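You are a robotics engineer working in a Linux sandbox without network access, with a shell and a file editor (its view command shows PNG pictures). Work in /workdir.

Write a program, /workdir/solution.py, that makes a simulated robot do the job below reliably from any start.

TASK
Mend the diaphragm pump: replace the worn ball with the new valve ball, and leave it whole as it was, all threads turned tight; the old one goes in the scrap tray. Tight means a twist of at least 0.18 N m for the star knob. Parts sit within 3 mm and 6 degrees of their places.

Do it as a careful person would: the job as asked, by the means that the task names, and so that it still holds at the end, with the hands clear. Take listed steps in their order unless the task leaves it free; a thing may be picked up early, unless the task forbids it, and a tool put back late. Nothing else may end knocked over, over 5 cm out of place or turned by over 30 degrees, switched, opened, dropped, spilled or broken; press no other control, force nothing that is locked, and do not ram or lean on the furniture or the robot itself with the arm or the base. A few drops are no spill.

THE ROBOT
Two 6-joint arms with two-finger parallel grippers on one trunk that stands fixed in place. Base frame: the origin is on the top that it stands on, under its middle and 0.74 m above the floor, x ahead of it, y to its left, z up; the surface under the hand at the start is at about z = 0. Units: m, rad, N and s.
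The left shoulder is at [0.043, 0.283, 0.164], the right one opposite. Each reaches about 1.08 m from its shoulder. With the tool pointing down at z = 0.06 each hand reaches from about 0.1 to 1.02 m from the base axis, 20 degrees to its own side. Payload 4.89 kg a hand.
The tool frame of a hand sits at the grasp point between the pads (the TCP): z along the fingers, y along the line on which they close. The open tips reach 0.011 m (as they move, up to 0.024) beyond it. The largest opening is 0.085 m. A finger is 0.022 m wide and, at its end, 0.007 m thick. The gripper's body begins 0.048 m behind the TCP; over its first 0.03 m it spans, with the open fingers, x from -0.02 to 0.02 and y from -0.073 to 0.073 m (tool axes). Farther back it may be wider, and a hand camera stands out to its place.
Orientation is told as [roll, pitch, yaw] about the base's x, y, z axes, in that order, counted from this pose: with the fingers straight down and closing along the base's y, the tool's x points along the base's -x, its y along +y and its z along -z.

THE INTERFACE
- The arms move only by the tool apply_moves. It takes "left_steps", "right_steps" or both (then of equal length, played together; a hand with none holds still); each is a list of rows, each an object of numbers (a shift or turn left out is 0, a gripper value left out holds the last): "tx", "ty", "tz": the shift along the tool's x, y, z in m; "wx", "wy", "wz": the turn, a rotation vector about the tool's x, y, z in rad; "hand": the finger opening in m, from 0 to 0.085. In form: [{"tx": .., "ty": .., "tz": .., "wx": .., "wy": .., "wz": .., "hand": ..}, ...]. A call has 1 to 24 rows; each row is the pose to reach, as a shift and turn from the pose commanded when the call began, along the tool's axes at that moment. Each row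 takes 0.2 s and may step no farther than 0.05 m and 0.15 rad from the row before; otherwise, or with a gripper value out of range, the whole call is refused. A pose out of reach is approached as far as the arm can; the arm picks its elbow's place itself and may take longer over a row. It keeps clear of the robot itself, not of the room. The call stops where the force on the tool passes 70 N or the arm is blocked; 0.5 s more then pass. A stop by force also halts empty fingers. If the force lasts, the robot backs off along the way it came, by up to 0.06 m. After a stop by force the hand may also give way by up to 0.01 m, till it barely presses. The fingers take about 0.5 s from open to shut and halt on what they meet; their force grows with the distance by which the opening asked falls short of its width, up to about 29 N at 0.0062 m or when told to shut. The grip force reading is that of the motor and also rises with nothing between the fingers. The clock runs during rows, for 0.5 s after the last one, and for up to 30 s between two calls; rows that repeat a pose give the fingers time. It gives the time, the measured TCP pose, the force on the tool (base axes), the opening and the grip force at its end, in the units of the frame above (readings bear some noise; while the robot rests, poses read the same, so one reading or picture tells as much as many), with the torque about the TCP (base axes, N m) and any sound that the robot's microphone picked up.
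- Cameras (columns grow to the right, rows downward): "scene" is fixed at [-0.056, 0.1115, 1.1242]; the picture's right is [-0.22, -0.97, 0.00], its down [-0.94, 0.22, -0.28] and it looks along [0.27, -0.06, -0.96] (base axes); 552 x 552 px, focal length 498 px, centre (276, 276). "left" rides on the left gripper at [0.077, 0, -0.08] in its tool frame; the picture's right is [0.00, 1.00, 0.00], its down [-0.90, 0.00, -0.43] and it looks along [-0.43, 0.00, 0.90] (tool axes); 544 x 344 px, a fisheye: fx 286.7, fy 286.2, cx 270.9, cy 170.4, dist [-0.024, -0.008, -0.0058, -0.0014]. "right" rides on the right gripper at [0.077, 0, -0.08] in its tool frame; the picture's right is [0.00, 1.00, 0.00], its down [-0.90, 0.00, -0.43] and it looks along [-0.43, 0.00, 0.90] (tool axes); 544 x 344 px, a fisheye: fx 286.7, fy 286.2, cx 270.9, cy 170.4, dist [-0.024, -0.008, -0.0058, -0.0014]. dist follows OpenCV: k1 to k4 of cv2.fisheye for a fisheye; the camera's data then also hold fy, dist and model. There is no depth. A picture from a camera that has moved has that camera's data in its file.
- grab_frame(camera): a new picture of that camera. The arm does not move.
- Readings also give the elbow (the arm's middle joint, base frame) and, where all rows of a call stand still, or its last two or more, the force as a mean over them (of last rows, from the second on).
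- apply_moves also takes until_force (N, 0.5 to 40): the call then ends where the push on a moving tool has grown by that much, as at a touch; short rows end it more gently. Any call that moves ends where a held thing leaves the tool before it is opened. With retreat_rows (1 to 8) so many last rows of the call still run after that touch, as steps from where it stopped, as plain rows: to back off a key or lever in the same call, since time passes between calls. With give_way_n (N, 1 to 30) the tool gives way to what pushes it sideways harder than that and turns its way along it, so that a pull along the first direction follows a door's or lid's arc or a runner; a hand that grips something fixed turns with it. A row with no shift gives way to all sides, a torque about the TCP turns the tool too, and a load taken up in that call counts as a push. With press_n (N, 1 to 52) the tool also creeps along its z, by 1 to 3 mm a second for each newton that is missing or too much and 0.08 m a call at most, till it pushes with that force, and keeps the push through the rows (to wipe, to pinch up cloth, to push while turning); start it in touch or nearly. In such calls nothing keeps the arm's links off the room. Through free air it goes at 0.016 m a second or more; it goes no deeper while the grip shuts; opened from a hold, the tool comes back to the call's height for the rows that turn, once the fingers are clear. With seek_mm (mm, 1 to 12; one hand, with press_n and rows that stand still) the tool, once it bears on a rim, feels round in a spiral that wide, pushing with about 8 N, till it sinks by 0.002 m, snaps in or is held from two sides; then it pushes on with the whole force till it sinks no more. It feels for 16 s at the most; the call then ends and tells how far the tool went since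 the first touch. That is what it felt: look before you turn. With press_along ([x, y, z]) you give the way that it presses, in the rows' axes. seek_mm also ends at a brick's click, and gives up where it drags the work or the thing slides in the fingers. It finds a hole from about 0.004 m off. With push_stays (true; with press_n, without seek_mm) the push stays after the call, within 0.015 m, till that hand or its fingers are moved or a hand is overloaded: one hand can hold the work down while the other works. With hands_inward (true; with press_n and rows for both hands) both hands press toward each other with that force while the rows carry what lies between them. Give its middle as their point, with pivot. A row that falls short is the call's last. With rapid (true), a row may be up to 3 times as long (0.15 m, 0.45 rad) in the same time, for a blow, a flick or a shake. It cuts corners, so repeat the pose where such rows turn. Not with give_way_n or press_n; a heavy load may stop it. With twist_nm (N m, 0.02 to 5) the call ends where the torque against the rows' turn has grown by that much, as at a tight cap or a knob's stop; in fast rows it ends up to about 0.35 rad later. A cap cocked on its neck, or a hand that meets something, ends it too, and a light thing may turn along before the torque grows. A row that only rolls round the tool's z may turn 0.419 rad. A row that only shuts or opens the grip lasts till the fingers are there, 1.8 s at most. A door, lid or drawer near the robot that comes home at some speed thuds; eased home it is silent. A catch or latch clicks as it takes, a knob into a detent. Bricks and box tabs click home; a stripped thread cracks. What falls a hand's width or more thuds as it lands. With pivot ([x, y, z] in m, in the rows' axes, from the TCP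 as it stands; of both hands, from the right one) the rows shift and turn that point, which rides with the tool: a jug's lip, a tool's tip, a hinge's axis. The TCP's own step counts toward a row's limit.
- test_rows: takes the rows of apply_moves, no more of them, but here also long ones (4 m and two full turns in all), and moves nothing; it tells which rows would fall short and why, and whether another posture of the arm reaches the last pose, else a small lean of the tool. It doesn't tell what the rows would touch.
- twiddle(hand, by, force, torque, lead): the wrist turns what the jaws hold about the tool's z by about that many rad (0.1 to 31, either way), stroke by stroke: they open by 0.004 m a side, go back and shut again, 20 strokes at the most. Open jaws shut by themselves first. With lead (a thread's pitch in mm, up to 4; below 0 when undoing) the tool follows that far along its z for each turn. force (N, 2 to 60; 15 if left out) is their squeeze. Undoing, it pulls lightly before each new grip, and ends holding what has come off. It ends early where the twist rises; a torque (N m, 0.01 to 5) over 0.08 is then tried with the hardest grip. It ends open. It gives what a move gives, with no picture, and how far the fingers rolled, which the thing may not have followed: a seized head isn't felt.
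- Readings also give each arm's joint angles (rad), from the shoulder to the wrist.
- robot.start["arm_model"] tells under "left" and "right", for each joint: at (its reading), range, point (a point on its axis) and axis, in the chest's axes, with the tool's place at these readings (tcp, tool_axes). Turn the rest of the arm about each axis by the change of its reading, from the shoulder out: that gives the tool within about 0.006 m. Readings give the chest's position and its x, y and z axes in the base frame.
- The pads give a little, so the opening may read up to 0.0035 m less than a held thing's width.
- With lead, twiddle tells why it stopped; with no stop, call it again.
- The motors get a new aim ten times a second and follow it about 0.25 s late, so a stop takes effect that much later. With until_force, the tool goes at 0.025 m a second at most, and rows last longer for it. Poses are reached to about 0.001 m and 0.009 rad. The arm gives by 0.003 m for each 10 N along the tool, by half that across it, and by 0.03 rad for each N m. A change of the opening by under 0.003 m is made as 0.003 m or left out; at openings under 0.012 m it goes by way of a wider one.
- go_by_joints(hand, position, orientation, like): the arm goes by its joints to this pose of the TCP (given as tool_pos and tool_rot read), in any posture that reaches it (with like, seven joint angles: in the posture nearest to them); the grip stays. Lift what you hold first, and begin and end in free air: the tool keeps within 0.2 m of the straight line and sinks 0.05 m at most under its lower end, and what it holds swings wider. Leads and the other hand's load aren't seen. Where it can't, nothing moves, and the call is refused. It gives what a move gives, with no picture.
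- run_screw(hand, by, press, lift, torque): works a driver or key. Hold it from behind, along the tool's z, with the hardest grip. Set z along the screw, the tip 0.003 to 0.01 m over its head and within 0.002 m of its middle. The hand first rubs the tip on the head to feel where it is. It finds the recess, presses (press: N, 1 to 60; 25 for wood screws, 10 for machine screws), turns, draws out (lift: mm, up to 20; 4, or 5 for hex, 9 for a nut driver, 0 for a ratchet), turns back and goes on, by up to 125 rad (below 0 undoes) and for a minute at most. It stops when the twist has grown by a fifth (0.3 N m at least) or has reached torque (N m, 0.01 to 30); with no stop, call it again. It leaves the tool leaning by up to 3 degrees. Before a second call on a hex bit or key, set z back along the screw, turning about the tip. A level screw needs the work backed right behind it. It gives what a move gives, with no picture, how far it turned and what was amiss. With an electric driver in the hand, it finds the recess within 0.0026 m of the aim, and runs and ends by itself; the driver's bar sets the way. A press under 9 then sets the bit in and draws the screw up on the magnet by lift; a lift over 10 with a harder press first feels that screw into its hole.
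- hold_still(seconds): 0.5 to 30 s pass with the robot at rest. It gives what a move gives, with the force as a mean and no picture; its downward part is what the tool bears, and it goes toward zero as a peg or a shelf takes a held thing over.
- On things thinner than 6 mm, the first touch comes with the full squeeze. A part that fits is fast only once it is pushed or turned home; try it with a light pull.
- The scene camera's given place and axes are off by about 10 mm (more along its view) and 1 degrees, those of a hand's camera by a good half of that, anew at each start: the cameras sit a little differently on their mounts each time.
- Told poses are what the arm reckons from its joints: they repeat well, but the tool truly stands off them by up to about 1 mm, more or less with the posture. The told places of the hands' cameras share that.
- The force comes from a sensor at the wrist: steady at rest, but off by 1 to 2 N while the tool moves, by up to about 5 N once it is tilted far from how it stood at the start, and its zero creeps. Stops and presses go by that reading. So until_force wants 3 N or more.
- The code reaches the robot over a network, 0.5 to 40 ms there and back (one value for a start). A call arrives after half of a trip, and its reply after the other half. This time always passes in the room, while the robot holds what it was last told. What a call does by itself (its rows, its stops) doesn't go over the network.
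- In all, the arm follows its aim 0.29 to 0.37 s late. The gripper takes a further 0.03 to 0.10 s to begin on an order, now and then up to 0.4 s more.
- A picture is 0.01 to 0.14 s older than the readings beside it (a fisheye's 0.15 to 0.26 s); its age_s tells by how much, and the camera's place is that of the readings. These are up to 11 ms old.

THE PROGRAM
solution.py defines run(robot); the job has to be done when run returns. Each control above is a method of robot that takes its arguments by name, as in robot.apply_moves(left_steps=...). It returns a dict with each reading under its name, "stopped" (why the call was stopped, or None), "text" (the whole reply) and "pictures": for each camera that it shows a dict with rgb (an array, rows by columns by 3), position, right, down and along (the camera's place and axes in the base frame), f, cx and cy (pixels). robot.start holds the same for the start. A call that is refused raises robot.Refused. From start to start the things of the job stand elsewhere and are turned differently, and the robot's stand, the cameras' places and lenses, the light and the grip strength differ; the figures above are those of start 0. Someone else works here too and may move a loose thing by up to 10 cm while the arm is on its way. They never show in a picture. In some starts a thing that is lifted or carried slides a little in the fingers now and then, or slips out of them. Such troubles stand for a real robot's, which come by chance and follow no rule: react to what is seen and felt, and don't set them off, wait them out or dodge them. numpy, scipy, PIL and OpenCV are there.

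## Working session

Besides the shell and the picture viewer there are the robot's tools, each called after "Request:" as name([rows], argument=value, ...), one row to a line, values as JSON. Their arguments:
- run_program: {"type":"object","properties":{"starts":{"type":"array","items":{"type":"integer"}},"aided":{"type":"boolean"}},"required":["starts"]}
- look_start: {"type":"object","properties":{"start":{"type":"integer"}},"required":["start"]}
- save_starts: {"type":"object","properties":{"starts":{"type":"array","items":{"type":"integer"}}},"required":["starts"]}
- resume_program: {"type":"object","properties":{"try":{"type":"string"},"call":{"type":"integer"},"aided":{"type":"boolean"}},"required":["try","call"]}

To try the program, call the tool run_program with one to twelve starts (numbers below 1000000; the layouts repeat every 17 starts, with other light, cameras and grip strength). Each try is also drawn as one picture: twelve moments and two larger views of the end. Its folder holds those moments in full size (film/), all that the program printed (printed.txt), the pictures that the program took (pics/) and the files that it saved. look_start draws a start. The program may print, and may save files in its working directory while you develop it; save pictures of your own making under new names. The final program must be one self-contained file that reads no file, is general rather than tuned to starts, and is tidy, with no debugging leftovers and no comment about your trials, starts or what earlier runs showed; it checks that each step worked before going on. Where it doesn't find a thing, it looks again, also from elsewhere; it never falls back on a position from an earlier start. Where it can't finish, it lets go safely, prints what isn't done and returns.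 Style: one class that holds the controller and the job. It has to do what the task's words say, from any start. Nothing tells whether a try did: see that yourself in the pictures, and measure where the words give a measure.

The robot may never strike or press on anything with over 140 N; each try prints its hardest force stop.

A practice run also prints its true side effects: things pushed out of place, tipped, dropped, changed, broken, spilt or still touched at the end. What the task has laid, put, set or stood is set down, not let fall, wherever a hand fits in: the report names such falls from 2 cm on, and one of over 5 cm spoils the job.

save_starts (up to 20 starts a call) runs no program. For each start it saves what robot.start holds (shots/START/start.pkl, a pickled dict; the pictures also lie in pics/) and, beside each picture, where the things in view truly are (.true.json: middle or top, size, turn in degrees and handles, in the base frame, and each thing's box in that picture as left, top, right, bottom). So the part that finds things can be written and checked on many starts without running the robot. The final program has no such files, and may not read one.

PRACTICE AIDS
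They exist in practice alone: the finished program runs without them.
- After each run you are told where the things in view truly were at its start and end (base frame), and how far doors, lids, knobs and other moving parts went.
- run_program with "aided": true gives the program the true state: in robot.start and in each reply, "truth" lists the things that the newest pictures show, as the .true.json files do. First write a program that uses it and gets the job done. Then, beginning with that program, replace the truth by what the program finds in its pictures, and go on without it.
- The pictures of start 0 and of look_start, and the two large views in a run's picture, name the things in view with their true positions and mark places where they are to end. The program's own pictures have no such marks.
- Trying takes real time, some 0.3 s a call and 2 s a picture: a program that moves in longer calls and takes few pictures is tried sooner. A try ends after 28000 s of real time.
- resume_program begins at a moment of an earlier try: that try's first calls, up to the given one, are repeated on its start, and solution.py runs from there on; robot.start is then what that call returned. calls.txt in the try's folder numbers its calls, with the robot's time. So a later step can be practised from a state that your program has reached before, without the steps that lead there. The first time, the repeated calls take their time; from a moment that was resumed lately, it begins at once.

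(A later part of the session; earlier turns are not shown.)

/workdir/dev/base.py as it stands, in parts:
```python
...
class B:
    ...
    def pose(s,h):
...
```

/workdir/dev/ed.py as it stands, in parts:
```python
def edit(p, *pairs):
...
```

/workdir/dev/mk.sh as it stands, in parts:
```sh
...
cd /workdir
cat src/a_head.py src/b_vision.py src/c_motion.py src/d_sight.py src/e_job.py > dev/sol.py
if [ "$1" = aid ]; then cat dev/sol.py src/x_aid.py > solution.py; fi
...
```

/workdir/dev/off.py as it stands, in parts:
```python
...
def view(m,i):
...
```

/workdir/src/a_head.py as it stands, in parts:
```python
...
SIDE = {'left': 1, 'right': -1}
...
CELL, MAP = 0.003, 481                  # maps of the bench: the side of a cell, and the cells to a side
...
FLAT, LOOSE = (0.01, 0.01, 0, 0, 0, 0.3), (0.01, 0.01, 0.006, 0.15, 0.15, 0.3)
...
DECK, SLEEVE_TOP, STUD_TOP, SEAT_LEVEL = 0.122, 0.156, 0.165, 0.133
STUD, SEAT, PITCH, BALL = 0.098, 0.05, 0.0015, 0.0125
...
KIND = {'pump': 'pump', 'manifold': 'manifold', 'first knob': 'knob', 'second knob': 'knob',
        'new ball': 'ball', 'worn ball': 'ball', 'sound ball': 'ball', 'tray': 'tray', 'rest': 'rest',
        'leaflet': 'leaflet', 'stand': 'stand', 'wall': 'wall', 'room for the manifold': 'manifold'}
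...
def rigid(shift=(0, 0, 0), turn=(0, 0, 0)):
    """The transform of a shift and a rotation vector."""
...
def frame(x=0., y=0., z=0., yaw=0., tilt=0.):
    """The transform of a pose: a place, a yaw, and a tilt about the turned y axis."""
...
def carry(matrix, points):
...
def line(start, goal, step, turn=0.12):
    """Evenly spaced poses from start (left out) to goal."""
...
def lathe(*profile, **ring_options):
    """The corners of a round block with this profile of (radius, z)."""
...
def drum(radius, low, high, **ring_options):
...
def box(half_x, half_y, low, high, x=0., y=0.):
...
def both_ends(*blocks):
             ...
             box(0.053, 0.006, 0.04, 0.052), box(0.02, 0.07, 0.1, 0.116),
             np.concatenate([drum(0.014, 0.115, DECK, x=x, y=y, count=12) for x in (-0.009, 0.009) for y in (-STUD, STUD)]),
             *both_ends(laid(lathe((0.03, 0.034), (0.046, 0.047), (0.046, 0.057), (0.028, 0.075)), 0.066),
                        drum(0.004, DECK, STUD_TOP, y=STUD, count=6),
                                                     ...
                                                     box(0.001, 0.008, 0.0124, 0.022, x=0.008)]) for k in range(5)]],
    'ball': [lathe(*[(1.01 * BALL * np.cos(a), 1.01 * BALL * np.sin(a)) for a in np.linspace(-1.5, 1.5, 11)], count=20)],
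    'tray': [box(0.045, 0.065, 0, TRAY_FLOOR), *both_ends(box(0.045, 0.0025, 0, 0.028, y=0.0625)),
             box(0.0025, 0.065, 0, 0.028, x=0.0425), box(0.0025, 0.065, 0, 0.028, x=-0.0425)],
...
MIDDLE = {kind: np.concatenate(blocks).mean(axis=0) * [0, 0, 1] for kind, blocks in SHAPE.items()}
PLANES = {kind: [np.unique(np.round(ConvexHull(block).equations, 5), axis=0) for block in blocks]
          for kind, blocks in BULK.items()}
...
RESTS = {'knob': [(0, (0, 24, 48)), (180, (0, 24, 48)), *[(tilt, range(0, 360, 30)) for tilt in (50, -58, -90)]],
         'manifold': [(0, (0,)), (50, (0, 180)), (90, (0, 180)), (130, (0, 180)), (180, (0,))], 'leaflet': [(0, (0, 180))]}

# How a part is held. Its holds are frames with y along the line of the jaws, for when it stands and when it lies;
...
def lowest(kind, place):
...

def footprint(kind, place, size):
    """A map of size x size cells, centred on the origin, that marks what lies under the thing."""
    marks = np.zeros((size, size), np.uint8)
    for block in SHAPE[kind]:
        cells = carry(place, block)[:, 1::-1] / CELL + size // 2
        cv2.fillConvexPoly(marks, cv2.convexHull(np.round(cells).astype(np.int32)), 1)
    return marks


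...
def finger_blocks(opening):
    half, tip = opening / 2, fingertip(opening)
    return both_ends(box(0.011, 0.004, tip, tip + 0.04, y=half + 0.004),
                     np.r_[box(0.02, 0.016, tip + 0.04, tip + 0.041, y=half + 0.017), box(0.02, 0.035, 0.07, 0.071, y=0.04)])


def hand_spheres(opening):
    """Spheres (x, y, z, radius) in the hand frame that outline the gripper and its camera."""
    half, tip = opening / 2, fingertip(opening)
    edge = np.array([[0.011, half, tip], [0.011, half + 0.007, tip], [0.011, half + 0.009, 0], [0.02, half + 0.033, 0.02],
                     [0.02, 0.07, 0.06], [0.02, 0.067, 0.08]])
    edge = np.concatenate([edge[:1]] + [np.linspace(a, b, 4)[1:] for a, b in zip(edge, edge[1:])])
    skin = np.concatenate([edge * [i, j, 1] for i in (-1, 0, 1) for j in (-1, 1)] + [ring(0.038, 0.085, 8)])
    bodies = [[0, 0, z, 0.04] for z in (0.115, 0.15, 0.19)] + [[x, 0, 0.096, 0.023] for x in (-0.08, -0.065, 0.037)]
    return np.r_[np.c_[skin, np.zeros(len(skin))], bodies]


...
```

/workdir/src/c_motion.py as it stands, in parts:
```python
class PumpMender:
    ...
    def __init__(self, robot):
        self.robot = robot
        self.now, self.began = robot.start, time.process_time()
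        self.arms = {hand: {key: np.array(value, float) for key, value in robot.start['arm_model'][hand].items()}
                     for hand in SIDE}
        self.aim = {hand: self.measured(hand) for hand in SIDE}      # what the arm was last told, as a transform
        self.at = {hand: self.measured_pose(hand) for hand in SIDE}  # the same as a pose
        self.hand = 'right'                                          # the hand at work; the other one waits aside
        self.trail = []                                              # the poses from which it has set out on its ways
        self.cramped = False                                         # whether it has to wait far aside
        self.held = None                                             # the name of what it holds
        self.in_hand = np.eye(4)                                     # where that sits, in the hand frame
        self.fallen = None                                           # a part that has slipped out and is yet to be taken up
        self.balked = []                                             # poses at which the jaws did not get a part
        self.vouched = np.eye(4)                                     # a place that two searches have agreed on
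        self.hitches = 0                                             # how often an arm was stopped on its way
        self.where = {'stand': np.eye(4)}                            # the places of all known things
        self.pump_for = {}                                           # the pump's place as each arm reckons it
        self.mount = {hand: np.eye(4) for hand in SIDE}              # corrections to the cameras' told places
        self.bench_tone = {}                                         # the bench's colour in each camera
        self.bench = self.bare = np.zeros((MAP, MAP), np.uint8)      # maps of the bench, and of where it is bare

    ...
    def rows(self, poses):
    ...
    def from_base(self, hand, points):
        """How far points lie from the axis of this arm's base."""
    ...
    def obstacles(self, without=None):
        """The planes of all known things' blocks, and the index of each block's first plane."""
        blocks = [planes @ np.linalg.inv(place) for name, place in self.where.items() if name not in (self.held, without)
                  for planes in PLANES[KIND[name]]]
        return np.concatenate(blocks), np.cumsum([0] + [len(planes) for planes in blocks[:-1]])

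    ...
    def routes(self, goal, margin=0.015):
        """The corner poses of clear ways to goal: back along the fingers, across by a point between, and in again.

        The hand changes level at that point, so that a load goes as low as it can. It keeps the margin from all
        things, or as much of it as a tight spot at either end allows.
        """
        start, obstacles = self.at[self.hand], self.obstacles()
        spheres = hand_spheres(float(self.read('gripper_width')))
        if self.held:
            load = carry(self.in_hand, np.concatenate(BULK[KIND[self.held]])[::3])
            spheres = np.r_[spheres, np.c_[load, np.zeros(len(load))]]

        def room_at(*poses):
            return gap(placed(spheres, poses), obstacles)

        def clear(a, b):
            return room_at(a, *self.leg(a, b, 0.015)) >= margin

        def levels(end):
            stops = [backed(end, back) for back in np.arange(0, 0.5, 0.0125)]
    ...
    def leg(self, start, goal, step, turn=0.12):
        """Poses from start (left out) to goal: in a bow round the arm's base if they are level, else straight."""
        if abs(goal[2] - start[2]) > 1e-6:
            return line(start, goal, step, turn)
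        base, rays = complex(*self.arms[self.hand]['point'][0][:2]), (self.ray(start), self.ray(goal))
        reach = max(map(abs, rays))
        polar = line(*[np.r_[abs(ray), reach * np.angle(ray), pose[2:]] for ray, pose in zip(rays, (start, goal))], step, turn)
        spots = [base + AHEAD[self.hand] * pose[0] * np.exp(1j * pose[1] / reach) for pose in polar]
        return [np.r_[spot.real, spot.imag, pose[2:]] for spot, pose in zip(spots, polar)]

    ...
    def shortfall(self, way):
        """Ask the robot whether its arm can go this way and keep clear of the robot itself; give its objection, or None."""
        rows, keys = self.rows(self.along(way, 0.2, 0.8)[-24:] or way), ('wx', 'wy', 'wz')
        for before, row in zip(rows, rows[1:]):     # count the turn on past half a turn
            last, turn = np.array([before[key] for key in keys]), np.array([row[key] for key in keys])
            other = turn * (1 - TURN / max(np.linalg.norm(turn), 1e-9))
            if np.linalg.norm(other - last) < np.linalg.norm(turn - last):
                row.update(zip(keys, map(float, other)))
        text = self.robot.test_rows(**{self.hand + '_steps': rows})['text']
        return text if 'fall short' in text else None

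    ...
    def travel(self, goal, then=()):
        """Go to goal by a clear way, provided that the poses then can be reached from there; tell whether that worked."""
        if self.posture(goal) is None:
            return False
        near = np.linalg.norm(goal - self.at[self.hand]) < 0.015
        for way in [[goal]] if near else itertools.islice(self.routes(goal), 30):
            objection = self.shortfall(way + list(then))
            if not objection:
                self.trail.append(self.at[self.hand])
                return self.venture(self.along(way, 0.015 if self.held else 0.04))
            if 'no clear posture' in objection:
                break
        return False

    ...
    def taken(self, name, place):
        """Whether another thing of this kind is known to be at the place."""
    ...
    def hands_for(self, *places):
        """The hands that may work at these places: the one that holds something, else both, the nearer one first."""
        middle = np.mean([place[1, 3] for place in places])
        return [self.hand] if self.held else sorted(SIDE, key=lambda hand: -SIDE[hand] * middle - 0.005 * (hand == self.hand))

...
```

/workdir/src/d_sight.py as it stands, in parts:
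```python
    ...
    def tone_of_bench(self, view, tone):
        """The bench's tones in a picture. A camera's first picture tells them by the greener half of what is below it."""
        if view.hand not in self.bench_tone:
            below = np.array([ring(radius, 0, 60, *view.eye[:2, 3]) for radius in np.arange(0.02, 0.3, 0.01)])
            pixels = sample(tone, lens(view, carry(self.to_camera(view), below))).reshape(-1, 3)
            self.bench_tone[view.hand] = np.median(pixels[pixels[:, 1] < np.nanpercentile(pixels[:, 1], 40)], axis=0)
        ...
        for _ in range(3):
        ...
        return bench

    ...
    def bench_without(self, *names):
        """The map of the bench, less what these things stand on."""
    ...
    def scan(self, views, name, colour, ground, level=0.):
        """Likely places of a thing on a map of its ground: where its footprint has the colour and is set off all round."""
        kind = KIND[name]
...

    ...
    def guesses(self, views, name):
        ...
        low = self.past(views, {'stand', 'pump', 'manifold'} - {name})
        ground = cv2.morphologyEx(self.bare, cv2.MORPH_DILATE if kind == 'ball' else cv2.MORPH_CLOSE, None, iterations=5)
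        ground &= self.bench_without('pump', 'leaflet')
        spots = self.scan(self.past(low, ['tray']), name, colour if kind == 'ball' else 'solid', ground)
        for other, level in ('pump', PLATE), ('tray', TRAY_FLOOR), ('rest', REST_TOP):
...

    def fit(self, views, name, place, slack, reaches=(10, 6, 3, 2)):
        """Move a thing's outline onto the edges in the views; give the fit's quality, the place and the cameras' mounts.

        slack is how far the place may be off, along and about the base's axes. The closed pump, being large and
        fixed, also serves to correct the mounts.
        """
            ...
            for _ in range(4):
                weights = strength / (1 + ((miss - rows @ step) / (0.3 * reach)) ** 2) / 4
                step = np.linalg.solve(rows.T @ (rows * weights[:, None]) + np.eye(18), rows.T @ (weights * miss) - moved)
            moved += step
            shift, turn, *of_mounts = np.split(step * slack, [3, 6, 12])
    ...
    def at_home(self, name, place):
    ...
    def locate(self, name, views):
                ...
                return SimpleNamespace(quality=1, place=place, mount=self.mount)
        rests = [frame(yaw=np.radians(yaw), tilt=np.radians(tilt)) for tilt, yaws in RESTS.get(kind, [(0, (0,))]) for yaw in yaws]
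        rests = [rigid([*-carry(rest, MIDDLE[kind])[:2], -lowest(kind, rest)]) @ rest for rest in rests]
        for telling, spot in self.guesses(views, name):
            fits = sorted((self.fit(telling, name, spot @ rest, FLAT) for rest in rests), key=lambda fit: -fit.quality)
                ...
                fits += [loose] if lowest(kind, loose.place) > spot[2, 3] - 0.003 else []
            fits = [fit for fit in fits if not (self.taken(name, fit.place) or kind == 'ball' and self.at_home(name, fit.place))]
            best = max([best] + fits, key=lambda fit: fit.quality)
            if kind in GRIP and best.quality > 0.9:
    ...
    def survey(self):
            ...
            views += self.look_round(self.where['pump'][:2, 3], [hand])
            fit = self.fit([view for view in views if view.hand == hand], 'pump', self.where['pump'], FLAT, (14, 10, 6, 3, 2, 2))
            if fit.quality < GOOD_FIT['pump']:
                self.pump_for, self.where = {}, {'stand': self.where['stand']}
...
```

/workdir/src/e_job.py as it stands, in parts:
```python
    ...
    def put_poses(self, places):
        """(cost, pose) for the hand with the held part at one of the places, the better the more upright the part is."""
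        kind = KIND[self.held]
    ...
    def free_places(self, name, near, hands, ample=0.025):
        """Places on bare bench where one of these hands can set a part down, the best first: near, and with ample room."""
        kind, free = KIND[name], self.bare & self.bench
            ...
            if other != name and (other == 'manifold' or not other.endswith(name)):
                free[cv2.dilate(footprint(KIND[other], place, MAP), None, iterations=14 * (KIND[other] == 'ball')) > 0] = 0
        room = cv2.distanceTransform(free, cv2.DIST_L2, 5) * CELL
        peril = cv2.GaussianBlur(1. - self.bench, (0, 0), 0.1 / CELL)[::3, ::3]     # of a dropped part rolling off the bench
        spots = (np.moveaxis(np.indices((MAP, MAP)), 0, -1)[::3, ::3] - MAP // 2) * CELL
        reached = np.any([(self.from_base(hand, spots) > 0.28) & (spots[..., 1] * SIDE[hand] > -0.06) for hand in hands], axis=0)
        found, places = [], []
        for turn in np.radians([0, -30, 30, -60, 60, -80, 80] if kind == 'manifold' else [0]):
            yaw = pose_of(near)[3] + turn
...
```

```bash
cd /workdir/dev; cat > /tmp/e.py <<'E'
from ed import edit
edit('src/a_head.py',
("""             np.concatenate([drum(0.014, 0.115, DECK, x=x, y=y, count=12) for x in (-0.009, 0.009) for y in (-STUD, STUD)]),
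""","""             np.concatenate(both_ends(*[drum(0.014, 0.115, DECK, x=x, y=STUD, count=12) for x in (-0.009, 0.009)])),
"""),
("""    'ball': [lathe(*[(1.01 * BALL * np.cos(a), 1.01 * BALL * np.sin(a)) for a in np.linspace(-1.5, 1.5, 11)], count=20)],
""","""    'ball': [1.01 * BALL * lathe(*[(np.cos(a), np.sin(a)) for a in np.linspace(-1.5, 1.5, 11)], count=20)],
"""),
("(180, (0,))], 'leaflet': [(0, (0, 180))]}","(180, (0,))],\n         'leaflet': [(0, (0, 180))]}"),
("""                     np.r_[box(0.02, 0.016, tip + 0.04, tip + 0.041, y=half + 0.017), box(0.02, 0.035, 0.07, 0.071, y=0.04)])
""","""                     np.r_[box(0.02, 0.016, tip + 0.04, tip + 0.041, y=half + 0.017),
                           box(0.02, 0.035, 0.07, 0.071, y=0.04)])
"""),
("""[0.011, half + 0.009, 0], [0.02, half + 0.033, 0.02],
                     [0.02, 0.07, 0.06]""","""[0.011, half + 0.009, 0],
                     [0.02, half + 0.033, 0.02], [0.02, 0.07, 0.06]"""),
("""def footprint(""",'''def resting(kind):
    """The ways that a thing can lie on the bench, as places with its middle over the origin."""
    turns = [frame(yaw=np.radians(yaw), tilt=np.radians(tilt))
             for tilt, yaws in RESTS.get(kind, [(0, (0,))]) for yaw in yaws]
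    return [rigid([*-carry(turn, MIDDLE[kind])[:2], -lowest(kind, turn)]) @ turn for turn in turns]


def footprint('''))
edit('src/c_motion.py',
("# a part that has slipped out and is yet to be taken up","# a part that slipped out and wasn't taken up yet"),
("# the poses from which it has set out on its ways","# the poses from which it has set out so far"),
("self.cramped = False                                         # whether it has to wait far aside","self.cramped = False                                         # whether the other one has to wait far aside"),
("""        blocks = [planes @ np.linalg.inv(place) for name, place in self.where.items() if name not in (self.held, without)
                  for planes in PLANES[KIND[name]]]
""","""        blocks = [planes @ np.linalg.inv(place) for name, place in self.where.items()
                  if name not in (self.held, without) for planes in PLANES[KIND[name]]]
"""),
("""        polar = line(*[np.r_[abs(ray), reach * np.angle(ray), pose[2:]] for ray, pose in zip(rays, (start, goal))], step, turn)
""","""        ends = [np.r_[abs(ray), reach * np.angle(ray), pose[2:]] for ray, pose in zip(rays, (start, goal))]
        polar = line(*ends, step, turn)
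"""),
("Ask the robot whether its arm can go this way and keep clear of the robot itself; give its objection, or None.","Ask the robot whether its arm can go this way, clear of the robot itself; give its objection, or None."),
("Go to goal by a clear way, provided that the poses then can be reached from there; tell whether that worked.","Go to goal by a clear way, if the poses then can be reached from there; tell whether that worked."),
("""        middle = np.mean([place[1, 3] for place in places])
        return [self.hand] if self.held else sorted(""","""        if self.held:
            return [self.hand]
        middle = np.mean([place[1, 3] for place in places])
        return sorted("""))
edit('src/d_sight.py',
("The bench's tones in a picture. A camera's first picture tells them by the greener half of what is below it.","The bench's tones in a picture. A camera's first picture tells them by the greener half of what is below."),
("Likely places of a thing on a map of its ground: where its footprint has the colour and is set off all round.","Likely places of a thing on a map of its ground: where its footprint has the colour and stands out."),
("""        ground = cv2.morphologyEx(self.bare, cv2.MORPH_DILATE if kind == 'ball' else cv2.MORPH_CLOSE, None, iterations=5)
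        ground &= self.bench_without('pump', 'leaflet')
""","""        widen = cv2.MORPH_DILATE if kind == 'ball' else cv2.MORPH_CLOSE
        ground = cv2.morphologyEx(self.bare, widen, None, iterations=5) & self.bench_without('pump', 'leaflet')
"""),
("give the fit's quality, the place and the cameras' mounts.","give the fit's quality, the place and the mounts."),
("fixed, also serves to correct the mounts.","fixed, also serves to correct the cameras' mounts."),
("""                weights = strength / (1 + ((miss - rows @ step) / (0.3 * reach)) ** 2) / 4
                step = np.linalg.solve(rows.T @ (rows * weights[:, None]) + np.eye(18), rows.T @ (weights * miss) - moved)
""","""                weighted = rows.T * strength / (1 + ((miss - rows @ step) / (0.3 * reach)) ** 2) / 4
                step = np.linalg.solve(weighted @ rows + np.eye(18), weighted @ miss - moved)
"""),
(("        rests = [frame(yaw=np.radians(yaw)","        for telling, spot"),"        rests = resting(kind)\n"),
("""            fits = [fit for fit in fits if not (self.taken(name, fit.place) or kind == 'ball' and self.at_home(name, fit.place))]
""","""            fits = [fit for fit in fits if not self.taken(name, fit.place)
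                    and not (kind == 'ball' and self.at_home(name, fit.place))]
"""),
("""            fit = self.fit([view for view in views if view.hand == hand], 'pump', self.where['pump'], FLAT, (14, 10, 6, 3, 2, 2))
""","""            own_views = [view for view in views if view.hand == hand]
            fit = self.fit(own_views, 'pump', self.where['pump'], FLAT, (14, 10, 6, 3, 2, 2))
"""))
edit('src/e_job.py',
("for the hand with the held part at one of the places, the better the more upright the part is.","for the hand with the held part at one of the places; the more upright the part, the better."),
("Places on bare bench where one of these hands can set a part down, the best first: near, and with ample room.","Places on bare bench where one of these hands can set a part down, the best first: near, with ample room."),
("""                free[cv2.dilate(footprint(KIND[other], place, MAP), None, iterations=14 * (KIND[other] == 'ball')) > 0] = 0
""","""                berth = 14 if KIND[other] == 'ball' else 0
                free[cv2.dilate(footprint(KIND[other], place, MAP), None, iterations=berth) > 0] = 0
"""),
("     # of a dropped part rolling off the bench","     # that a dropped part rolls off"),
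("""        reached = np.any([(self.from_base(hand, spots) > 0.28) & (spots[..., 1] * SIDE[hand] > -0.06) for hand in hands], axis=0)
""","""        reached = np.any([(self.from_base(hand, spots) > 0.28) & (spots[..., 1] * SIDE[hand] > -0.06)
                          for hand in hands], axis=0)
"""))
E
PYTHONPATH=.:$PYTHONPATH python3 /tmp/e.py && ./mk.sh && cd .. && awk 'length>120 {print FILENAME":"FNR": "length": "$0}' src/[a-e]_*.py; cd dev; python3 t4.py 025_start117 025_start128; ./mk.sh aid
```

```text
025_start117 {'pump': (0.85, [0.135, -0.05, -0.002]), 'leaf1': (0.61, [-0.236, -0.064, -3.008]), 'pr': 0.87, 'pl': 0.86, 'leaflet': (0.55, [-0.235, -0.063, -3.01]), 'rest': (0.92, [0.161, 0.205, -0.0]), 'first knob': (1.0, [0.136, 0.047, 0.326]), 'second knob': (1.0, [0.135, -0.148, 0.312]), 'tray': (0.9, [0.041, 0.213, -0.001]), 'new ball': (1.0, [0.258, -0.149, 0.0])}
025_start128 {'pump': (0.88, [0.166, 0.05, 0.002]), 'leaf1': (0.94, [0.493, 0.09, -0.006]), 'pr': 0.85, 'pl': 0.88, 'leaflet': (0.9, [0.493, 0.09, -0.005]), 'rest': (0.95, [0.141, -0.205, 0.004]), 'first knob': (1.0, [0.166, 0.148, -0.309]), 'second knob': (1.0, [0.166, -0.048, -0.302]), 'tray': (0.98, [0.26, -0.212, -0.004]), 'new ball': (1.0, [0.339, 0.042, 0.0])}
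```

Request:
run_program(starts=[129,130,131,132,133,134,135,136,137,138,139,140], aided=true)

```text
start 129: the program ran to its end; ended at 780 s after 572 calls; force stops 0; side effects: none; picture: runs/027_start129/film.png
truly, at the start (base frame, m): valve ball middle [0.263, -0.064, 0.013], turned 123.0 degrees; outlet manifold middle [0.165, 0.05, 0.149], turned -90.0 degrees; star knob middle [0.165, 0.147, 0.167], turned -90.0 degrees; star knob middle [0.165, -0.049, 0.167], turned -90.0 degrees; scrap tray top [0.26, -0.21, 0.004], turned -90.0 degrees; leaflet middle [0.463, 0.108, 0.133], turned -107.0 degrees
truly, at the end (base frame, m): outlet manifold middle [0.165, 0.05, 0.149], turned -90.0 degrees; star knob middle [0.165, 0.149, 0.167], turned 103.0 degrees; star knob middle [0.166, -0.048, 0.167], turned -2.0 degrees; worn ball middle [0.258, -0.213, 0.017], turned -91.0 degrees; scrap tray top [0.26, -0.21, 0.004], turned -90.0 degrees
The pump is mended.
END 780 cpu 35

start 130: the program ran to its end; ended at 1468 s after 920 calls; force stops 0; side effects: none; picture: runs/027_start130/film.png
truly, at the start (base frame, m): valve ball middle [0.228, 0.175, 0.013], turned 155.0 degrees; outlet manifold middle [0.135, -0.05, 0.149], turned 90.0 degrees; star knob middle [0.135, -0.147, 0.167], turned 90.0 degrees; star knob middle [0.135, 0.049, 0.167], turned 90.0 degrees; scrap tray top [0.04, 0.21, 0.004], turned 90.0 degrees
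truly, at the end (base frame, m): outlet manifold middle [0.135, -0.05, 0.149], turned 90.0 degrees; star knob middle [0.134, -0.148, 0.167], turned 179.0 degrees; star knob middle [0.136, 0.048, 0.167], turned 36.0 degrees; worn ball middle [0.037, 0.211, 0.017], turned 30.0 degrees; scrap tray top [0.04, 0.21, 0.004], turned 90.0 degrees
[0.261, 0.108, 0.025] []
650 FOUND after 3 first knob [0.25, 0.12, 0.022] err [0.1, -1.8, 0.0] yaw -33.8 tilt 180/180 [(0.98, -1.0), (0.25, 1.0)]
658 AGAIN first knob [0.25, 0.12, 0.022] err [0.1, -1.8, 0.0] yaw -33.8 tilt 180/180 [(0.71, -1.0)]
685 SEARCH first knob [0.108, 0.108, 0.012] []
700 FOUND after 3 first knob [0.107, 0.106, 0.015] err [-0.7, -0.7, -0.2] yaw 16.9 tilt 90/90 [(0.94, 0.0), (0.4, 1.0)]
714 HOVER first knob right held None None
722 AGAIN first knob [0.107, 0.106, 0.015] err [-0.7, -0.7, -0.2] yaw 16.9 tilt 90/90 [(0.72, 0.0)]
744 SEARCH first knob [0.108, 0.108, 0.015] []
760 FOUND after 3 first knob [0.107, 0.11, 0.015] err [-0.4, -0.9, -2.2] yaw 18.3 tilt 90/90 [(0.76, 0.0), (0.49, 1.0)]
792 HOVER first knob right held None None
801 AGAIN first knob [0.107, 0.11, 0.015] err [-0.4, -0.9, -2.2] yaw 18.3 tilt 90/90 [(0.59, 0.0)]
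826 SEARCH first knob [0.108, 0.108, 0.013] []
843 FOUND after 3 first knob [0.1, 0.11, 0.015] err [0.3, -1.1, -1.2] yaw -2.7 tilt 90/90 [(0.94, 0.0), (0.57, 0.5)]
855 HOVER first knob right held None None
863 AGAIN first knob [0.1, 0.11, 0.015] err [0.3, -1.1, -1.2] yaw -2.7 tilt 90/90 [(0.67, 0.0)]
890 SEARCH first knob [0.108, 0.108, 0.013] []
908 FOUND after 3 first knob [0.108, 0.109, 0.015] err [-0.7, -1.2, -0.2] yaw -18.5 tilt 90/90 [(0.93, 0.0), (0.54, 0.5)]
920 HOVER first knob right held None None
928 AGAIN first knob [0.108, 0.109, 0.015] err [-0.7, -1.2, -0.2] yaw -18.5 tilt 90/90 [(0.55, 0.0)]
957 SEARCH first knob [0.108, 0.108, 0.013] []
975 FOUND after 3 first knob [0.108, 0.109, 0.015] err [0.1, -0.5, 0.8] yaw -19.3 tilt 90/90 [(0.83, 0.0), (0.49, 1.0)]
1006 HOVER first knob right held None None
1015 AGAIN first knob [0.108, 0.109, 0.015] err [0.1, -0.5, 0.8] yaw -19.3 tilt 90/90 [(0.64, 0.0)]
1045 SEARCH first knob [0.108, 0.108, 0.013] []
1062 FOUND after 3 first knob [0.11, 0.109, 0.015] err [0.3, -0.7, 0.8] yaw 17.4 tilt 90/90 [(0.96, 0.0), (0.55, 0.5)]
1074 HOVER first knob right held None None
1082 AGAIN first knob [0.11, 0.109, 0.015] err [0.3, -0.7, 0.8] yaw 17.4 tilt 90/90 [(0.77, 0.0)]
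1104 SEARCH first knob [-0.117, 0.189, 0.016] []
1118 FOUND after 3 first knob [-0.122, 0.189, 0.015] err [-1.5, -0.2, 0.8] yaw 18.6 tilt 90/90 [(0.98, -0.0), (0.38, 0.6)]
1131 AGAIN first knob [-0.122, 0.189, 0.015] err [-1.5, -0.2, 0.8] yaw 18.6 tilt 90/90 [(0.53, 0.0)]
1160 SEARCH first knob [0.108, 0.108, 0.004] []
1208 SEARCH first knob [-0.117, 0.189, 0.0] []
The pump is mended.
END 1468 cpu 184

start 131: the program ran to its end; ended at 812 s after 590 calls; force stops 0; side effects: none; picture: runs/027_start131/film.png
truly, at the start (base frame, m): valve ball middle [0.251, 0.079, 0.013], turned 27.0 degrees; outlet manifold middle [0.165, 0.05, 0.149], turned -90.0 degrees; star knob middle [0.165, 0.147, 0.167], turned -90.0 degrees; star knob middle [0.165, -0.049, 0.167], turned -90.0 degrees; scrap tray top [0.26, -0.21, 0.004], turned -90.0 degrees; leaflet middle [0.424, 0.146, 0.133], turned -78.0 degrees; scrap tray middle [0.26, -0.21, 0.014], turned -90.0 degrees
truly, at the end (base frame, m): outlet manifold middle [0.165, 0.05, 0.149], turned -90.0 degrees; star knob middle [0.165, 0.149, 0.167], turned 101.0 degrees; star knob middle [0.164, -0.048, 0.167], turned 178.0 degrees; worn ball middle [0.264, -0.212, 0.017], turned -90.0 degrees; scrap tray top [0.26, -0.21, 0.004], turned -90.0 degrees; leaflet middle [0.424, 0.146, 0.133], turned -78.0 degrees
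521 SEARCH manifold [0.165, 0.051, 0.122] []
The pump is mended.
END 812 cpu 38

start 132: the program ran to its end; ended at 775 s after 576 calls; force stops 0; side effects: none; picture: runs/027_start132/film.png
truly, at the start (base frame, m): valve ball middle [0.068, -0.143, 0.013], turned -35.0 degrees; outlet manifold middle [0.165, 0.05, 0.149], turned -90.0 degrees; star knob middle [0.165, 0.147, 0.167], turned -90.0 degrees; star knob middle [0.165, -0.049, 0.167], turned -90.0 degrees; scrap tray top [0.26, -0.21, 0.004], turned -90.0 degrees; leaflet middle [0.461, 0.079, 0.133], turned -89.0 degrees
truly, at the end (base frame, m): outlet manifold middle [0.165, 0.051, 0.149], turned -90.0 degrees; star knob middle [0.165, 0.147, 0.167], turned -59.0 degrees; star knob middle [0.166, -0.048, 0.167], turned 12.0 degrees; worn ball middle [0.263, -0.212, 0.017], turned -90.0 degrees; scrap tray top [0.26, -0.21, 0.004], turned -90.0 degrees
The pump is mended.
END 775 cpu 35

start 133: the program ran to its end; ended at 833 s after 585 calls; force stops 0; side effects: none; picture: runs/027_start133/film.png
truly, at the start (base frame, m): valve ball middle [0.288, -0.052, 0.013], turned -60.0 degrees; outlet manifold middle [0.135, -0.05, 0.149], turned 90.0 degrees; star knob middle [0.135, -0.147, 0.167], turned 90.0 degrees; star knob middle [0.135, 0.049, 0.167], turned 90.0 degrees; scrap tray top [0.04, 0.21, 0.004], turned 90.0 degrees
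truly, at the end (base frame, m): outlet manifold middle [0.136, -0.05, 0.149], turned 90.0 degrees; star knob middle [0.135, -0.149, 0.167], turned -54.0 degrees; star knob middle [0.136, 0.048, 0.167], turned 35.0 degrees; worn ball middle [0.04, 0.214, 0.017], turned 135.0 degrees; scrap tray top [0.04, 0.21, 0.004], turned 90.0 degrees
The pump is mended.
END 833 cpu 36

start 134: the program ran to its end; ended at 795 s after 571 calls; force stops 0; side effects: none; picture: runs/027_start134/film.png
truly, at the start (base frame, m): valve ball middle [0.257, -0.148, 0.013], turned -97.0 degrees; outlet manifold middle [0.135, -0.05, 0.149], turned 90.0 degrees; star knob middle [0.135, -0.147, 0.167], turned 90.0 degrees; star knob middle [0.135, 0.049, 0.167], turned 90.0 degrees; scrap tray top [0.04, 0.21, 0.004], turned 90.0 degrees
truly, at the end (base frame, m): outlet manifold middle [0.135, -0.05, 0.149], turned 90.0 degrees; star knob middle [0.135, -0.149, 0.167], turned -111.0 degrees; star knob middle [0.136, 0.048, 0.167], turned -4.0 degrees; worn ball middle [0.04, 0.208, 0.017], turned 135.0 degrees; scrap tray top [0.04, 0.21, 0.004], turned 90.0 degrees
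The pump is mended.
END 795 cpu 37

start 135: the program ran to its end; ended at 756 s after 576 calls; force stops 0; side effects: none; picture: runs/027_start135/film.png
truly, at the start (base frame, m): valve ball middle [0.279, 0.015, 0.013], turned -169.0 degrees; outlet manifold middle [0.165, 0.05, 0.149], turned -90.0 degrees; star knob middle [0.165, 0.147, 0.167], turned -90.0 degrees; star knob middle [0.165, -0.049, 0.167], turned -90.0 degrees; scrap tray top [0.26, -0.21, 0.004], turned -90.0 degrees; leaflet middle [0.454, -0.016, 0.133], turned -99.0 degrees; scrap tray middle [0.26, -0.21, 0.014], turned -90.0 degrees
truly, at the end (base frame, m): outlet manifold middle [0.165, 0.05, 0.149], turned -90.0 degrees; star knob middle [0.165, 0.149, 0.167], turned 88.0 degrees; star knob middle [0.164, -0.048, 0.167], turned -142.0 degrees; worn ball middle [0.259, -0.213, 0.017], turned -91.0 degrees; scrap tray top [0.26, -0.21, 0.004], turned -90.0 degrees
The pump is mended.
END 756 cpu 38

start 136: the program ran to its end; ended at 781 s after 578 calls; force stops 0; side effects: none; picture: runs/027_start136/film.png
truly, at the start (base frame, m): valve ball middle [0.023, -0.101, 0.013], turned 16.0 degrees; outlet manifold middle [0.165, 0.05, 0.149], turned -90.0 degrees; star knob middle [0.165, 0.147, 0.167], turned -90.0 degrees; star knob middle [0.165, -0.049, 0.167], turned -90.0 degrees; scrap tray top [0.26, -0.21, 0.004], turned -90.0 degrees; leaflet middle [0.478, -0.053, 0.133], turned -97.0 degrees
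truly, at the end (base frame, m): outlet manifold middle [0.165, 0.05, 0.149], turned -90.0 degrees; star knob middle [0.165, 0.149, 0.167], turned 112.0 degrees; star knob middle [0.164, -0.048, 0.167], turned 179.0 degrees; worn ball middle [0.259, -0.213, 0.017], turned -90.0 degrees; scrap tray top [0.26, -0.21, 0.004], turned -90.0 degrees
The pump is mended.
END 781 cpu 36

start 137: the program ran to its end; ended at 2455 s after 1530 calls; force stops 0; side effects: none; picture: runs/027_start137/film.png
truly, at the start (base frame, m): valve ball middle [0.255, 0.09, 0.013], turned -129.0 degrees; outlet manifold middle [0.165, 0.05, 0.149], turned -90.0 degrees; star knob middle [0.165, 0.147, 0.167], turned -90.0 degrees; star knob middle [0.165, -0.049, 0.167], turned -90.0 degrees; scrap tray top [0.26, -0.21, 0.004], turned -90.0 degrees; leaflet middle [0.402, 0.121, 0.133], turned -92.0 degrees
truly, at the end (base frame, m): outlet manifold middle [0.165, 0.05, 0.149], turned -90.0 degrees; star knob middle [0.165, 0.149, 0.167], turned 107.0 degrees; star knob middle [0.164, -0.048, 0.167], turned 176.0 degrees; worn ball middle [0.256, -0.212, 0.017], turned -92.0 degrees; scrap tray top [0.241, -0.209, 0.004], turned -97.0 degrees
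)]
1453 HOVER manifold left held None None
1453 HOVER manifold left held None None
1453 SEARCH manifold [0.37, -0.223, 0.021] []
1473 FOUND after 3 manifold [0.37, -0.223, 0.021] err [2.9, 0.3, 0.2] yaw 0.1 tilt 90/90 [(0.71, -0.0), (0.34, 0.7)]
1510 HOVER manifold left held None None
1510 HOVER manifold left held None None
1510 SEARCH manifold [0.37, -0.223, 0.021] []
1531 FOUND after 3 manifold [0.37, -0.224, 0.021] err [2.8, 0.0, 0.2] yaw 0.1 tilt 90/90 [(0.75, -0.0), (0.36, 0.7)]
1565 HOVER manifold left held None None
1565 HOVER manifold left held None None
1565 SEARCH manifold [0.37, -0.224, 0.021] []
1585 FOUND after 3 manifold [0.37, -0.223, 0.021] err [2.8, 0.2, 0.2] yaw 0.1 tilt 90/90 [(0.73, -0.0), (0.34, 0.7)]
1621 HOVER manifold left held None None
1621 HOVER manifold left held None None
1621 SEARCH manifold [0.37, -0.223, 0.021] []
1642 FOUND after 3 manifold [0.37, -0.223, 0.021] err [2.8, 0.3, 0.2] yaw 0.1 tilt 90/90 [(0.71, -0.0), (0.3, 0.7)]
1678 HOVER manifold left held None None
1678 HOVER manifold left held None None
1678 SEARCH manifold [0.37, -0.223, 0.021] []
1698 FOUND after 3 manifold [0.37, -0.223, 0.021] err [2.9, 0.3, 0.2] yaw 0.1 tilt 90/90 [(0.7, -0.0), (0.33, 0.7)]
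1731 HOVER manifold left held None None
1731 HOVER manifold left held None None
1731 SEARCH manifold [0.37, -0.223, 0.021] []
1752 FOUND after 3 manifold [0.37, -0.223, 0.021] err [2.8, 0.1, 0.2] yaw 0.1 tilt 90/90 [(0.71, -0.0), (0.28, 0.6)]
1786 HOVER manifold left held None None
1786 HOVER manifold left held None None
1786 SEARCH manifold [0.37, -0.223, 0.021] []
1807 FOUND after 3 manifold [0.37, -0.223, 0.021] err [2.7, 0.2, 0.2] yaw 0.1 tilt 90/90 [(0.7, -0.0), (0.29, 0.6)]
1840 HOVER manifold left held None None
1840 HOVER manifold left held None None
1840 SEARCH manifold [0.37, -0.223, 0.021] []
1861 FOUND after 3 manifold [0.37, -0.223, 0.021] err [2.9, 0.3, 0.2] yaw 0.1 tilt 90/90 [(0.73, -0.0), (0.22, 1.0)]
1897 HOVER manifold left held None None
1897 HOVER manifold left held None None
1897 SEARCH manifold [0.37, -0.223, 0.021] []
1918 FOUND after 3 manifold [0.37, -0.223, 0.021] err [2.9, 0.5, 0.2] yaw 0.2 tilt 90/90 [(0.7, -0.0), (0.28, 0.6)]
1944 AGAIN manifold [0.37, -0.223, 0.021] err [2.9, 0.5, 0.2] yaw 0.2 tilt 90/90 [(0.36, 0.0)]
1966 SEARCH manifold [0.405, -0.306, 0.004] []
2022 TAKE manifold False BALKED
2047 SEARCH manifold [0.425, -0.317, 0.0] [(-0.37, 1.0)]
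2150 SEARCH manifold [0.166, 0.051, 0.122] []
The pump is mended.
END 2455 cpu 333

start 138: the program ran to its end; ended at 1002 s after 704 calls; force stops 0; side effects: none; picture: runs/027_start138/film.png
truly, at the start (base frame, m): valve ball middle [0.071, -0.13, 0.013], turned -61.0 degrees; outlet manifold middle [0.165, 0.05, 0.149], turned -90.0 degrees; star knob middle [0.165, 0.147, 0.167], turned -90.0 degrees; star knob middle [0.165, -0.049, 0.167], turned -90.0 degrees; scrap tray top [0.26, -0.21, 0.004], turned -90.0 degrees; leaflet middle [0.517, 0.139, 0.133], turned -83.0 degrees
truly, at the end (base frame, m): outlet manifold middle [0.165, 0.05, 0.149], turned -90.0 degrees; star knob middle [0.165, 0.149, 0.167], turned 112.0 degrees; star knob middle [0.166, -0.048, 0.167], turned 2.0 degrees; worn ball middle [0.26, -0.213, 0.017], turned -90.0 degrees; scrap tray top [0.26, -0.21, 0.004], turned -90.0 degrees
352 STOP stopped in row 6 (left hand): the held thing left the tool; the commanded pose is now the measured one [0.164, 0.05, 0.238, -1.567, -0.0]
the manifold slipped out
352 SEARCH manifold [0.165, 0.05, 0.0] []
560 STOP stopped in row 14 (left hand): the held thing left the tool; the commanded pose is now the measured one [0.248, 0.185, 0.185, 1.236, 0.004]
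the first knob slipped out
560 SEARCH first knob [0.248, 0.185, 0.0] []
573 FOUND after 3 first knob [0.231, 0.234, 0.022] err [0.7, -0.0, 0.0] yaw -34.7 tilt 180/180 [(0.91, -1.0), (0.36, 0.5)]
601 AGAIN first knob [0.231, 0.234, 0.022] err [0.7, -0.0, 0.0] yaw -34.7 tilt 180/180 [(0.68, -1.0)]
622 SEARCH first knob [0.288, 0.252, 0.019] []
639 FOUND after 3 first knob [0.287, 0.249, 0.015] err [-2.1, 1.4, -1.2] yaw 17.5 tilt 90/90 [(0.76, 0.0), (0.53, 0.5)]
670 AGAIN first knob [0.287, 0.249, 0.015] err [-2.1, 1.4, -1.2] yaw 17.5 tilt 90/90 [(0.63, 0.0)]
696 SEARCH first knob [0.288, 0.252, 0.005] []
712 FOUND after 3 first knob [0.286, 0.249, 0.007] err [-3.4, -1.9, 1.9] yaw -5.3 tilt 50/50 [(0.95, 0.6), (0.61, 1.0)]
720 AGAIN first knob [0.286, 0.249, 0.007] err [-3.4, -1.9, 1.9] yaw -5.3 tilt 50/50 [(0.76, 0.6)]
739 SEARCH first knob [0.288, 0.252, 0.0] []
The pump is mended.
END 1002 cpu 97

start 139: the program ran to its end; ended at 1119 s after 689 calls; force stops 0; side effects: none; picture: runs/027_start139/film.png
truly, at the start (base frame, m): valve ball middle [0.277, -0.048, 0.013], turned 137.0 degrees; outlet manifold middle [0.135, -0.05, 0.149], turned 90.0 degrees; star knob middle [0.135, -0.147, 0.167], turned 90.0 degrees; star knob middle [0.135, 0.049, 0.167], turned 90.0 degrees; scrap tray top [0.04, 0.21, 0.004], turned 90.0 degrees
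truly, at the end (base frame, m): outlet manifold middle [0.135, -0.05, 0.149], turned 90.0 degrees; star knob middle [0.135, -0.149, 0.167], turned -101.0 degrees; star knob middle [0.135, 0.047, 0.167], turned -120.0 degrees; worn ball middle [0.042, 0.213, 0.017], turned 135.0 degrees; scrap tray top [0.04, 0.21, 0.004], turned 90.0 degrees; diaphragms carton middle [-0.33, -0.58, 0.025], turned 95.0 degrees
211 STOP stopped in row 15 (left hand): the held thing left the tool; the commanded pose is now the measured one [0.072, 0.107, 0.055, -1.253, 0.004]
the first knob slipped out
211 SEARCH first knob [0.072, 0.108, 0.0] []
273 FOUND after 6 first knob [0.123, 0.05, 0.032] err [-1.8, 0.6, -0.0] yaw -34.8 tilt 180/180 [(0.86, -1.0), (0.71, 0.0)]
644 HOVER first knob right held None None
644 HOVER first knob right held None None
644 SEARCH first knob [0.123, 0.05, 0.032] []
681 FOUND after 3 first knob [0.124, 0.05, 0.032] err [-1.6, 0.7, -0.0] yaw -35.0 tilt 180/180 [(0.85, -1.0), (0.56, 1.0)]
742 AGAIN first knob [0.124, 0.05, 0.032] err [-1.6, 0.7, -0.0] yaw -35.0 tilt 180/180 [(0.72, -1.0)]
766 SEARCH first knob [0.279, 0.045, 0.012] []
803 FOUND after 3 first knob [0.28, 0.046, 0.015] err [-1.3, 1.0, -0.2] yaw -17.3 tilt 90/90 [(0.98, 0.0), (0.41, 0.5)]
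813 AGAIN first knob [0.28, 0.046, 0.015] err [-1.3, 1.0, -0.2] yaw -17.3 tilt 90/90 [(0.87, 0.0)]
835 SEARCH first knob [0.261, 0.135, 0.0] []
The pump is mended.
END 1119 cpu 166

start 140: the program ran to its end; ended at 779 s after 574 calls; force stops 0; side effects: none; picture: runs/027_start140/film.png
truly, at the start (base frame, m): valve ball middle [0.051, -0.067, 0.013], turned -44.0 degrees; outlet manifold middle [0.165, 0.05, 0.149], turned -90.0 degrees; star knob middle [0.165, 0.147, 0.167], turned -90.0 degrees; star knob middle [0.165, -0.049, 0.167], turned -90.0 degrees; scrap tray top [0.227, -0.18, 0.004], turned 93.0 degrees; leaflet middle [0.487, -0.021, 0.133], turned -79.0 degrees
truly, at the end (base frame, m): outlet manifold middle [0.165, 0.05, 0.149], turned -90.0 degrees; star knob middle [0.165, 0.147, 0.167], turned -77.0 degrees; star knob middle [0.166, -0.048, 0.167], turned 0.0 degrees; worn ball middle [0.229, -0.183, 0.017], turned -86.0 degrees; scrap tray top [0.227, -0.18, 0.004], turned 93.0 degrees
The pump is mended.
END 779 cpu 35
```

```bash
cd /workdir; grep -vE "^ *[0-9.]+ +(apply_moves|hold_still|LOOK)" runs/027_start137/log.txt | awk '$1>330 && $1<760' | cut -c1-210 | head -70
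```

```text
 335.5 TAKE second knob True 
 342.9 HOVER second knob right held second knob [0.234, -0.108, 0.029, 1.882, -0.0]
 352.2 AGAIN second knob [0.234, -0.107, 0.0] err [1.4, 0.1, 0.0] yaw 0.2 tilt 0/0 [(0.83, 1.0)]
 352.2 PUT second knob True None
 352.2 STEP take_off ('manifold',)
 356.2 HOVER manifold right held None [0.166, 0.051, 0.178, 1.574, 0.0]
 357.2 AGAIN manifold [0.166, 0.051, 0.122] err [0.6, 0.9, 0.0] yaw 0.2 tilt 0/0 []
 367.0 TAKE manifold True 
 378.9 HOVER manifold right held manifold [0.387, -0.225, 0.056, 1.574, -0.0]
 387.8 AGAIN manifold [0.387, -0.225, 0.0] err [0.3, 0.4, 0.0] yaw 0.1 tilt 0/0 [(0.55, 1.0)]
 387.8 PUT manifold True None
 387.8 STEP find_balls ()
 404.9 LOCATE worn ball 3 1.00 [0.166, 0.001, 0.133]
 404.9 FOUND worn ball [0.166, 0.001, 0.133] err [0.8, 0.9, 0.0] yaw -0.0 tilt 0/0 []
 404.9 LOCATE sound ball 3 1.00 [0.165, 0.101, 0.133]
 404.9 FOUND sound ball [0.165, 0.101, 0.133] err [0.4, 0.9, 0.0] yaw -0.0 tilt 0/0 []
 404.9 STEP scrap ()
 408.1 HOVER worn ball right held None [0.166, 0.001, 0.151, -0.782, 0.0]
 409.1 AGAIN worn ball [0.166, 0.001, 0.133] err [0.8, 0.9, 0.0] yaw -0.0 tilt 0/0 []
 415.7 TAKE worn ball True 
 423.7 HOVER worn ball right held worn ball [0.26, -0.212, 0.035, -0.791, 0.0]
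 424.7 AGAIN tray [0.261, -0.21, 0.0] err [0.8, -0.2, 0.0] yaw -0.7 tilt 0/None [(0.95, 1.0)]
 434.5 AGAIN worn ball [0.261, -0.212, 0.017] err [0.9, 0.5, -0.4] yaw 0.0 tilt 0/3 [(1.0, 1.0)]
 434.5 PUT worn ball True None
 434.5 STEP fill_seats ()
 449.3 HOVER new ball left held None [0.256, 0.091, 0.031, -2.88, 0.0]
 450.3 AGAIN new ball [0.255, 0.091, 0.013] err [0.2, 0.5, -0.4] yaw 0.0 tilt 0/0 [(0.97, 1.0)]
 456.9 TAKE new ball True 
 461.8 HOVER new ball left held new ball [0.166, 0.0, 0.151, -2.359, 0.0]
 471.6 AGAIN new ball [0.166, 0.0, 0.133] err [1.5, 0.5, 0.1] yaw 0.0 tilt 0/11 []
 471.6 PUT new ball True None
 471.6 STEP close_pump ()
 486.3 LOCATE new ball 3 1.00 [0.166, 0.0, 0.133]
 486.3 FOUND new ball [0.166, 0.0, 0.133] err [1.5, 0.5, 0.0] yaw 0.0 tilt 0/11 []
 486.3 LOCATE sound ball 3 1.00 [0.167, 0.1, 0.133]
 486.3 FOUND sound ball [0.167, 0.1, 0.133] err [1.8, 0.5, 0.0] yaw 0.0 tilt 0/0 []
 486.3 STEP fill_seats ()
 498.0 HOVER manifold right held None [0.387, -0.225, 0.056, -1.57, 0.0]
 499.0 AGAIN manifold [0.387, -0.225, 0.0] err [0.1, -0.0, 0.0] yaw 0.1 tilt 0/0 [(0.7, 1.0)]
 506.6 TAKE manifold True 
 509.1 STOP stopped in row 6 (right hand): the held thing left the tool; the commanded pose is now the measured one [0.387, -0.225, 0.191, -1.572, 0.002]
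 509.1 SEARCH manifold [0.387, -0.225, 0.0] []
 522.4 LOCATE manifold 3 0.70 [0.37, -0.223, 0.021]
 522.4 FOUND after 3 manifold [0.37, -0.223, 0.021] err [2.4, 0.3, 0.2] yaw 0.2 tilt 90/90 [(0.7, 0.0), (0.21, 0.7)]
 522.4 CPU 7.5 ['look_round', '<genexpr>', 'travel', 'venture', 'follow', 'send']
 544.7 LOCATE new ball 3 1.00 [0.166, 0.001, 0.133]
 544.7 FOUND new ball [0.166, 0.001, 0.133] err [0.8, 0.9, 0.0] yaw -0.0 tilt 0/11 []
 544.7 LOCATE sound ball 3 1.00 [0.165, 0.101, 0.133]
 544.7 FOUND sound ball [0.165, 0.101, 0.133] err [0.4, 0.9, 0.0] yaw -0.0 tilt 0/0 []
 544.7 STEP fill_seats ()
 553.2 HOVER manifold left held None None
 553.2 HOVER manifold left held None None
 553.2 SEARCH manifold [0.37, -0.223, 0.021] []
 576.0 LOCATE manifold 3 0.66 [0.37, -0.223, 0.021]
 576.0 FOUND after 3 manifold [0.37, -0.223, 0.021] err [2.7, 0.2, 0.2] yaw 0.1 tilt 90/90 [(0.71, -0.0), (0.23, 1.0)]
 576.0 TAKE manifold False 
 576.0 CPU 7.9 ['look_round', '<genexpr>', 'travel', 'venture', 'follow', 'send']
 598.5 LOCATE new ball 3 1.00 [0.166, 0.001, 0.133]
 598.5 FOUND new ball [0.166, 0.001, 0.133] err [0.8, 0.9, 0.0] yaw -0.0 tilt 0/11 []
 598.5 LOCATE sound ball 3 1.00 [0.165, 0.101, 0.133]
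 598.5 FOUND sound ball [0.165, 0.101, 0.133] err [0.4, 0.9, 0.0] yaw -0.0 tilt 0/0 []
 598.5 STEP fill_seats ()
 611.9 HOVER manifold left held None None
 611.9 HOVER manifold left held None None
 611.9 SEARCH manifold [0.37, -0.223, 0.021] []
 632.8 LOCATE manifold 3 0.69 [0.37, -0.223, 0.021]
 632.8 FOUND after 3 manifold [0.37, -0.223, 0.021] err [2.7, 0.1, 0.2] yaw 0.1 tilt 90/90 [(0.73, -0.0), (0.34, 0.7)]
 632.8 TAKE manifold False 
 632.8 CPU 8.5 ['look_round', '<genexpr>', 'travel', 'venture', 'follow', 'send']
 656.0 LOCATE new ball 3 1.00 [0.166, 0.001, 0.133]
```

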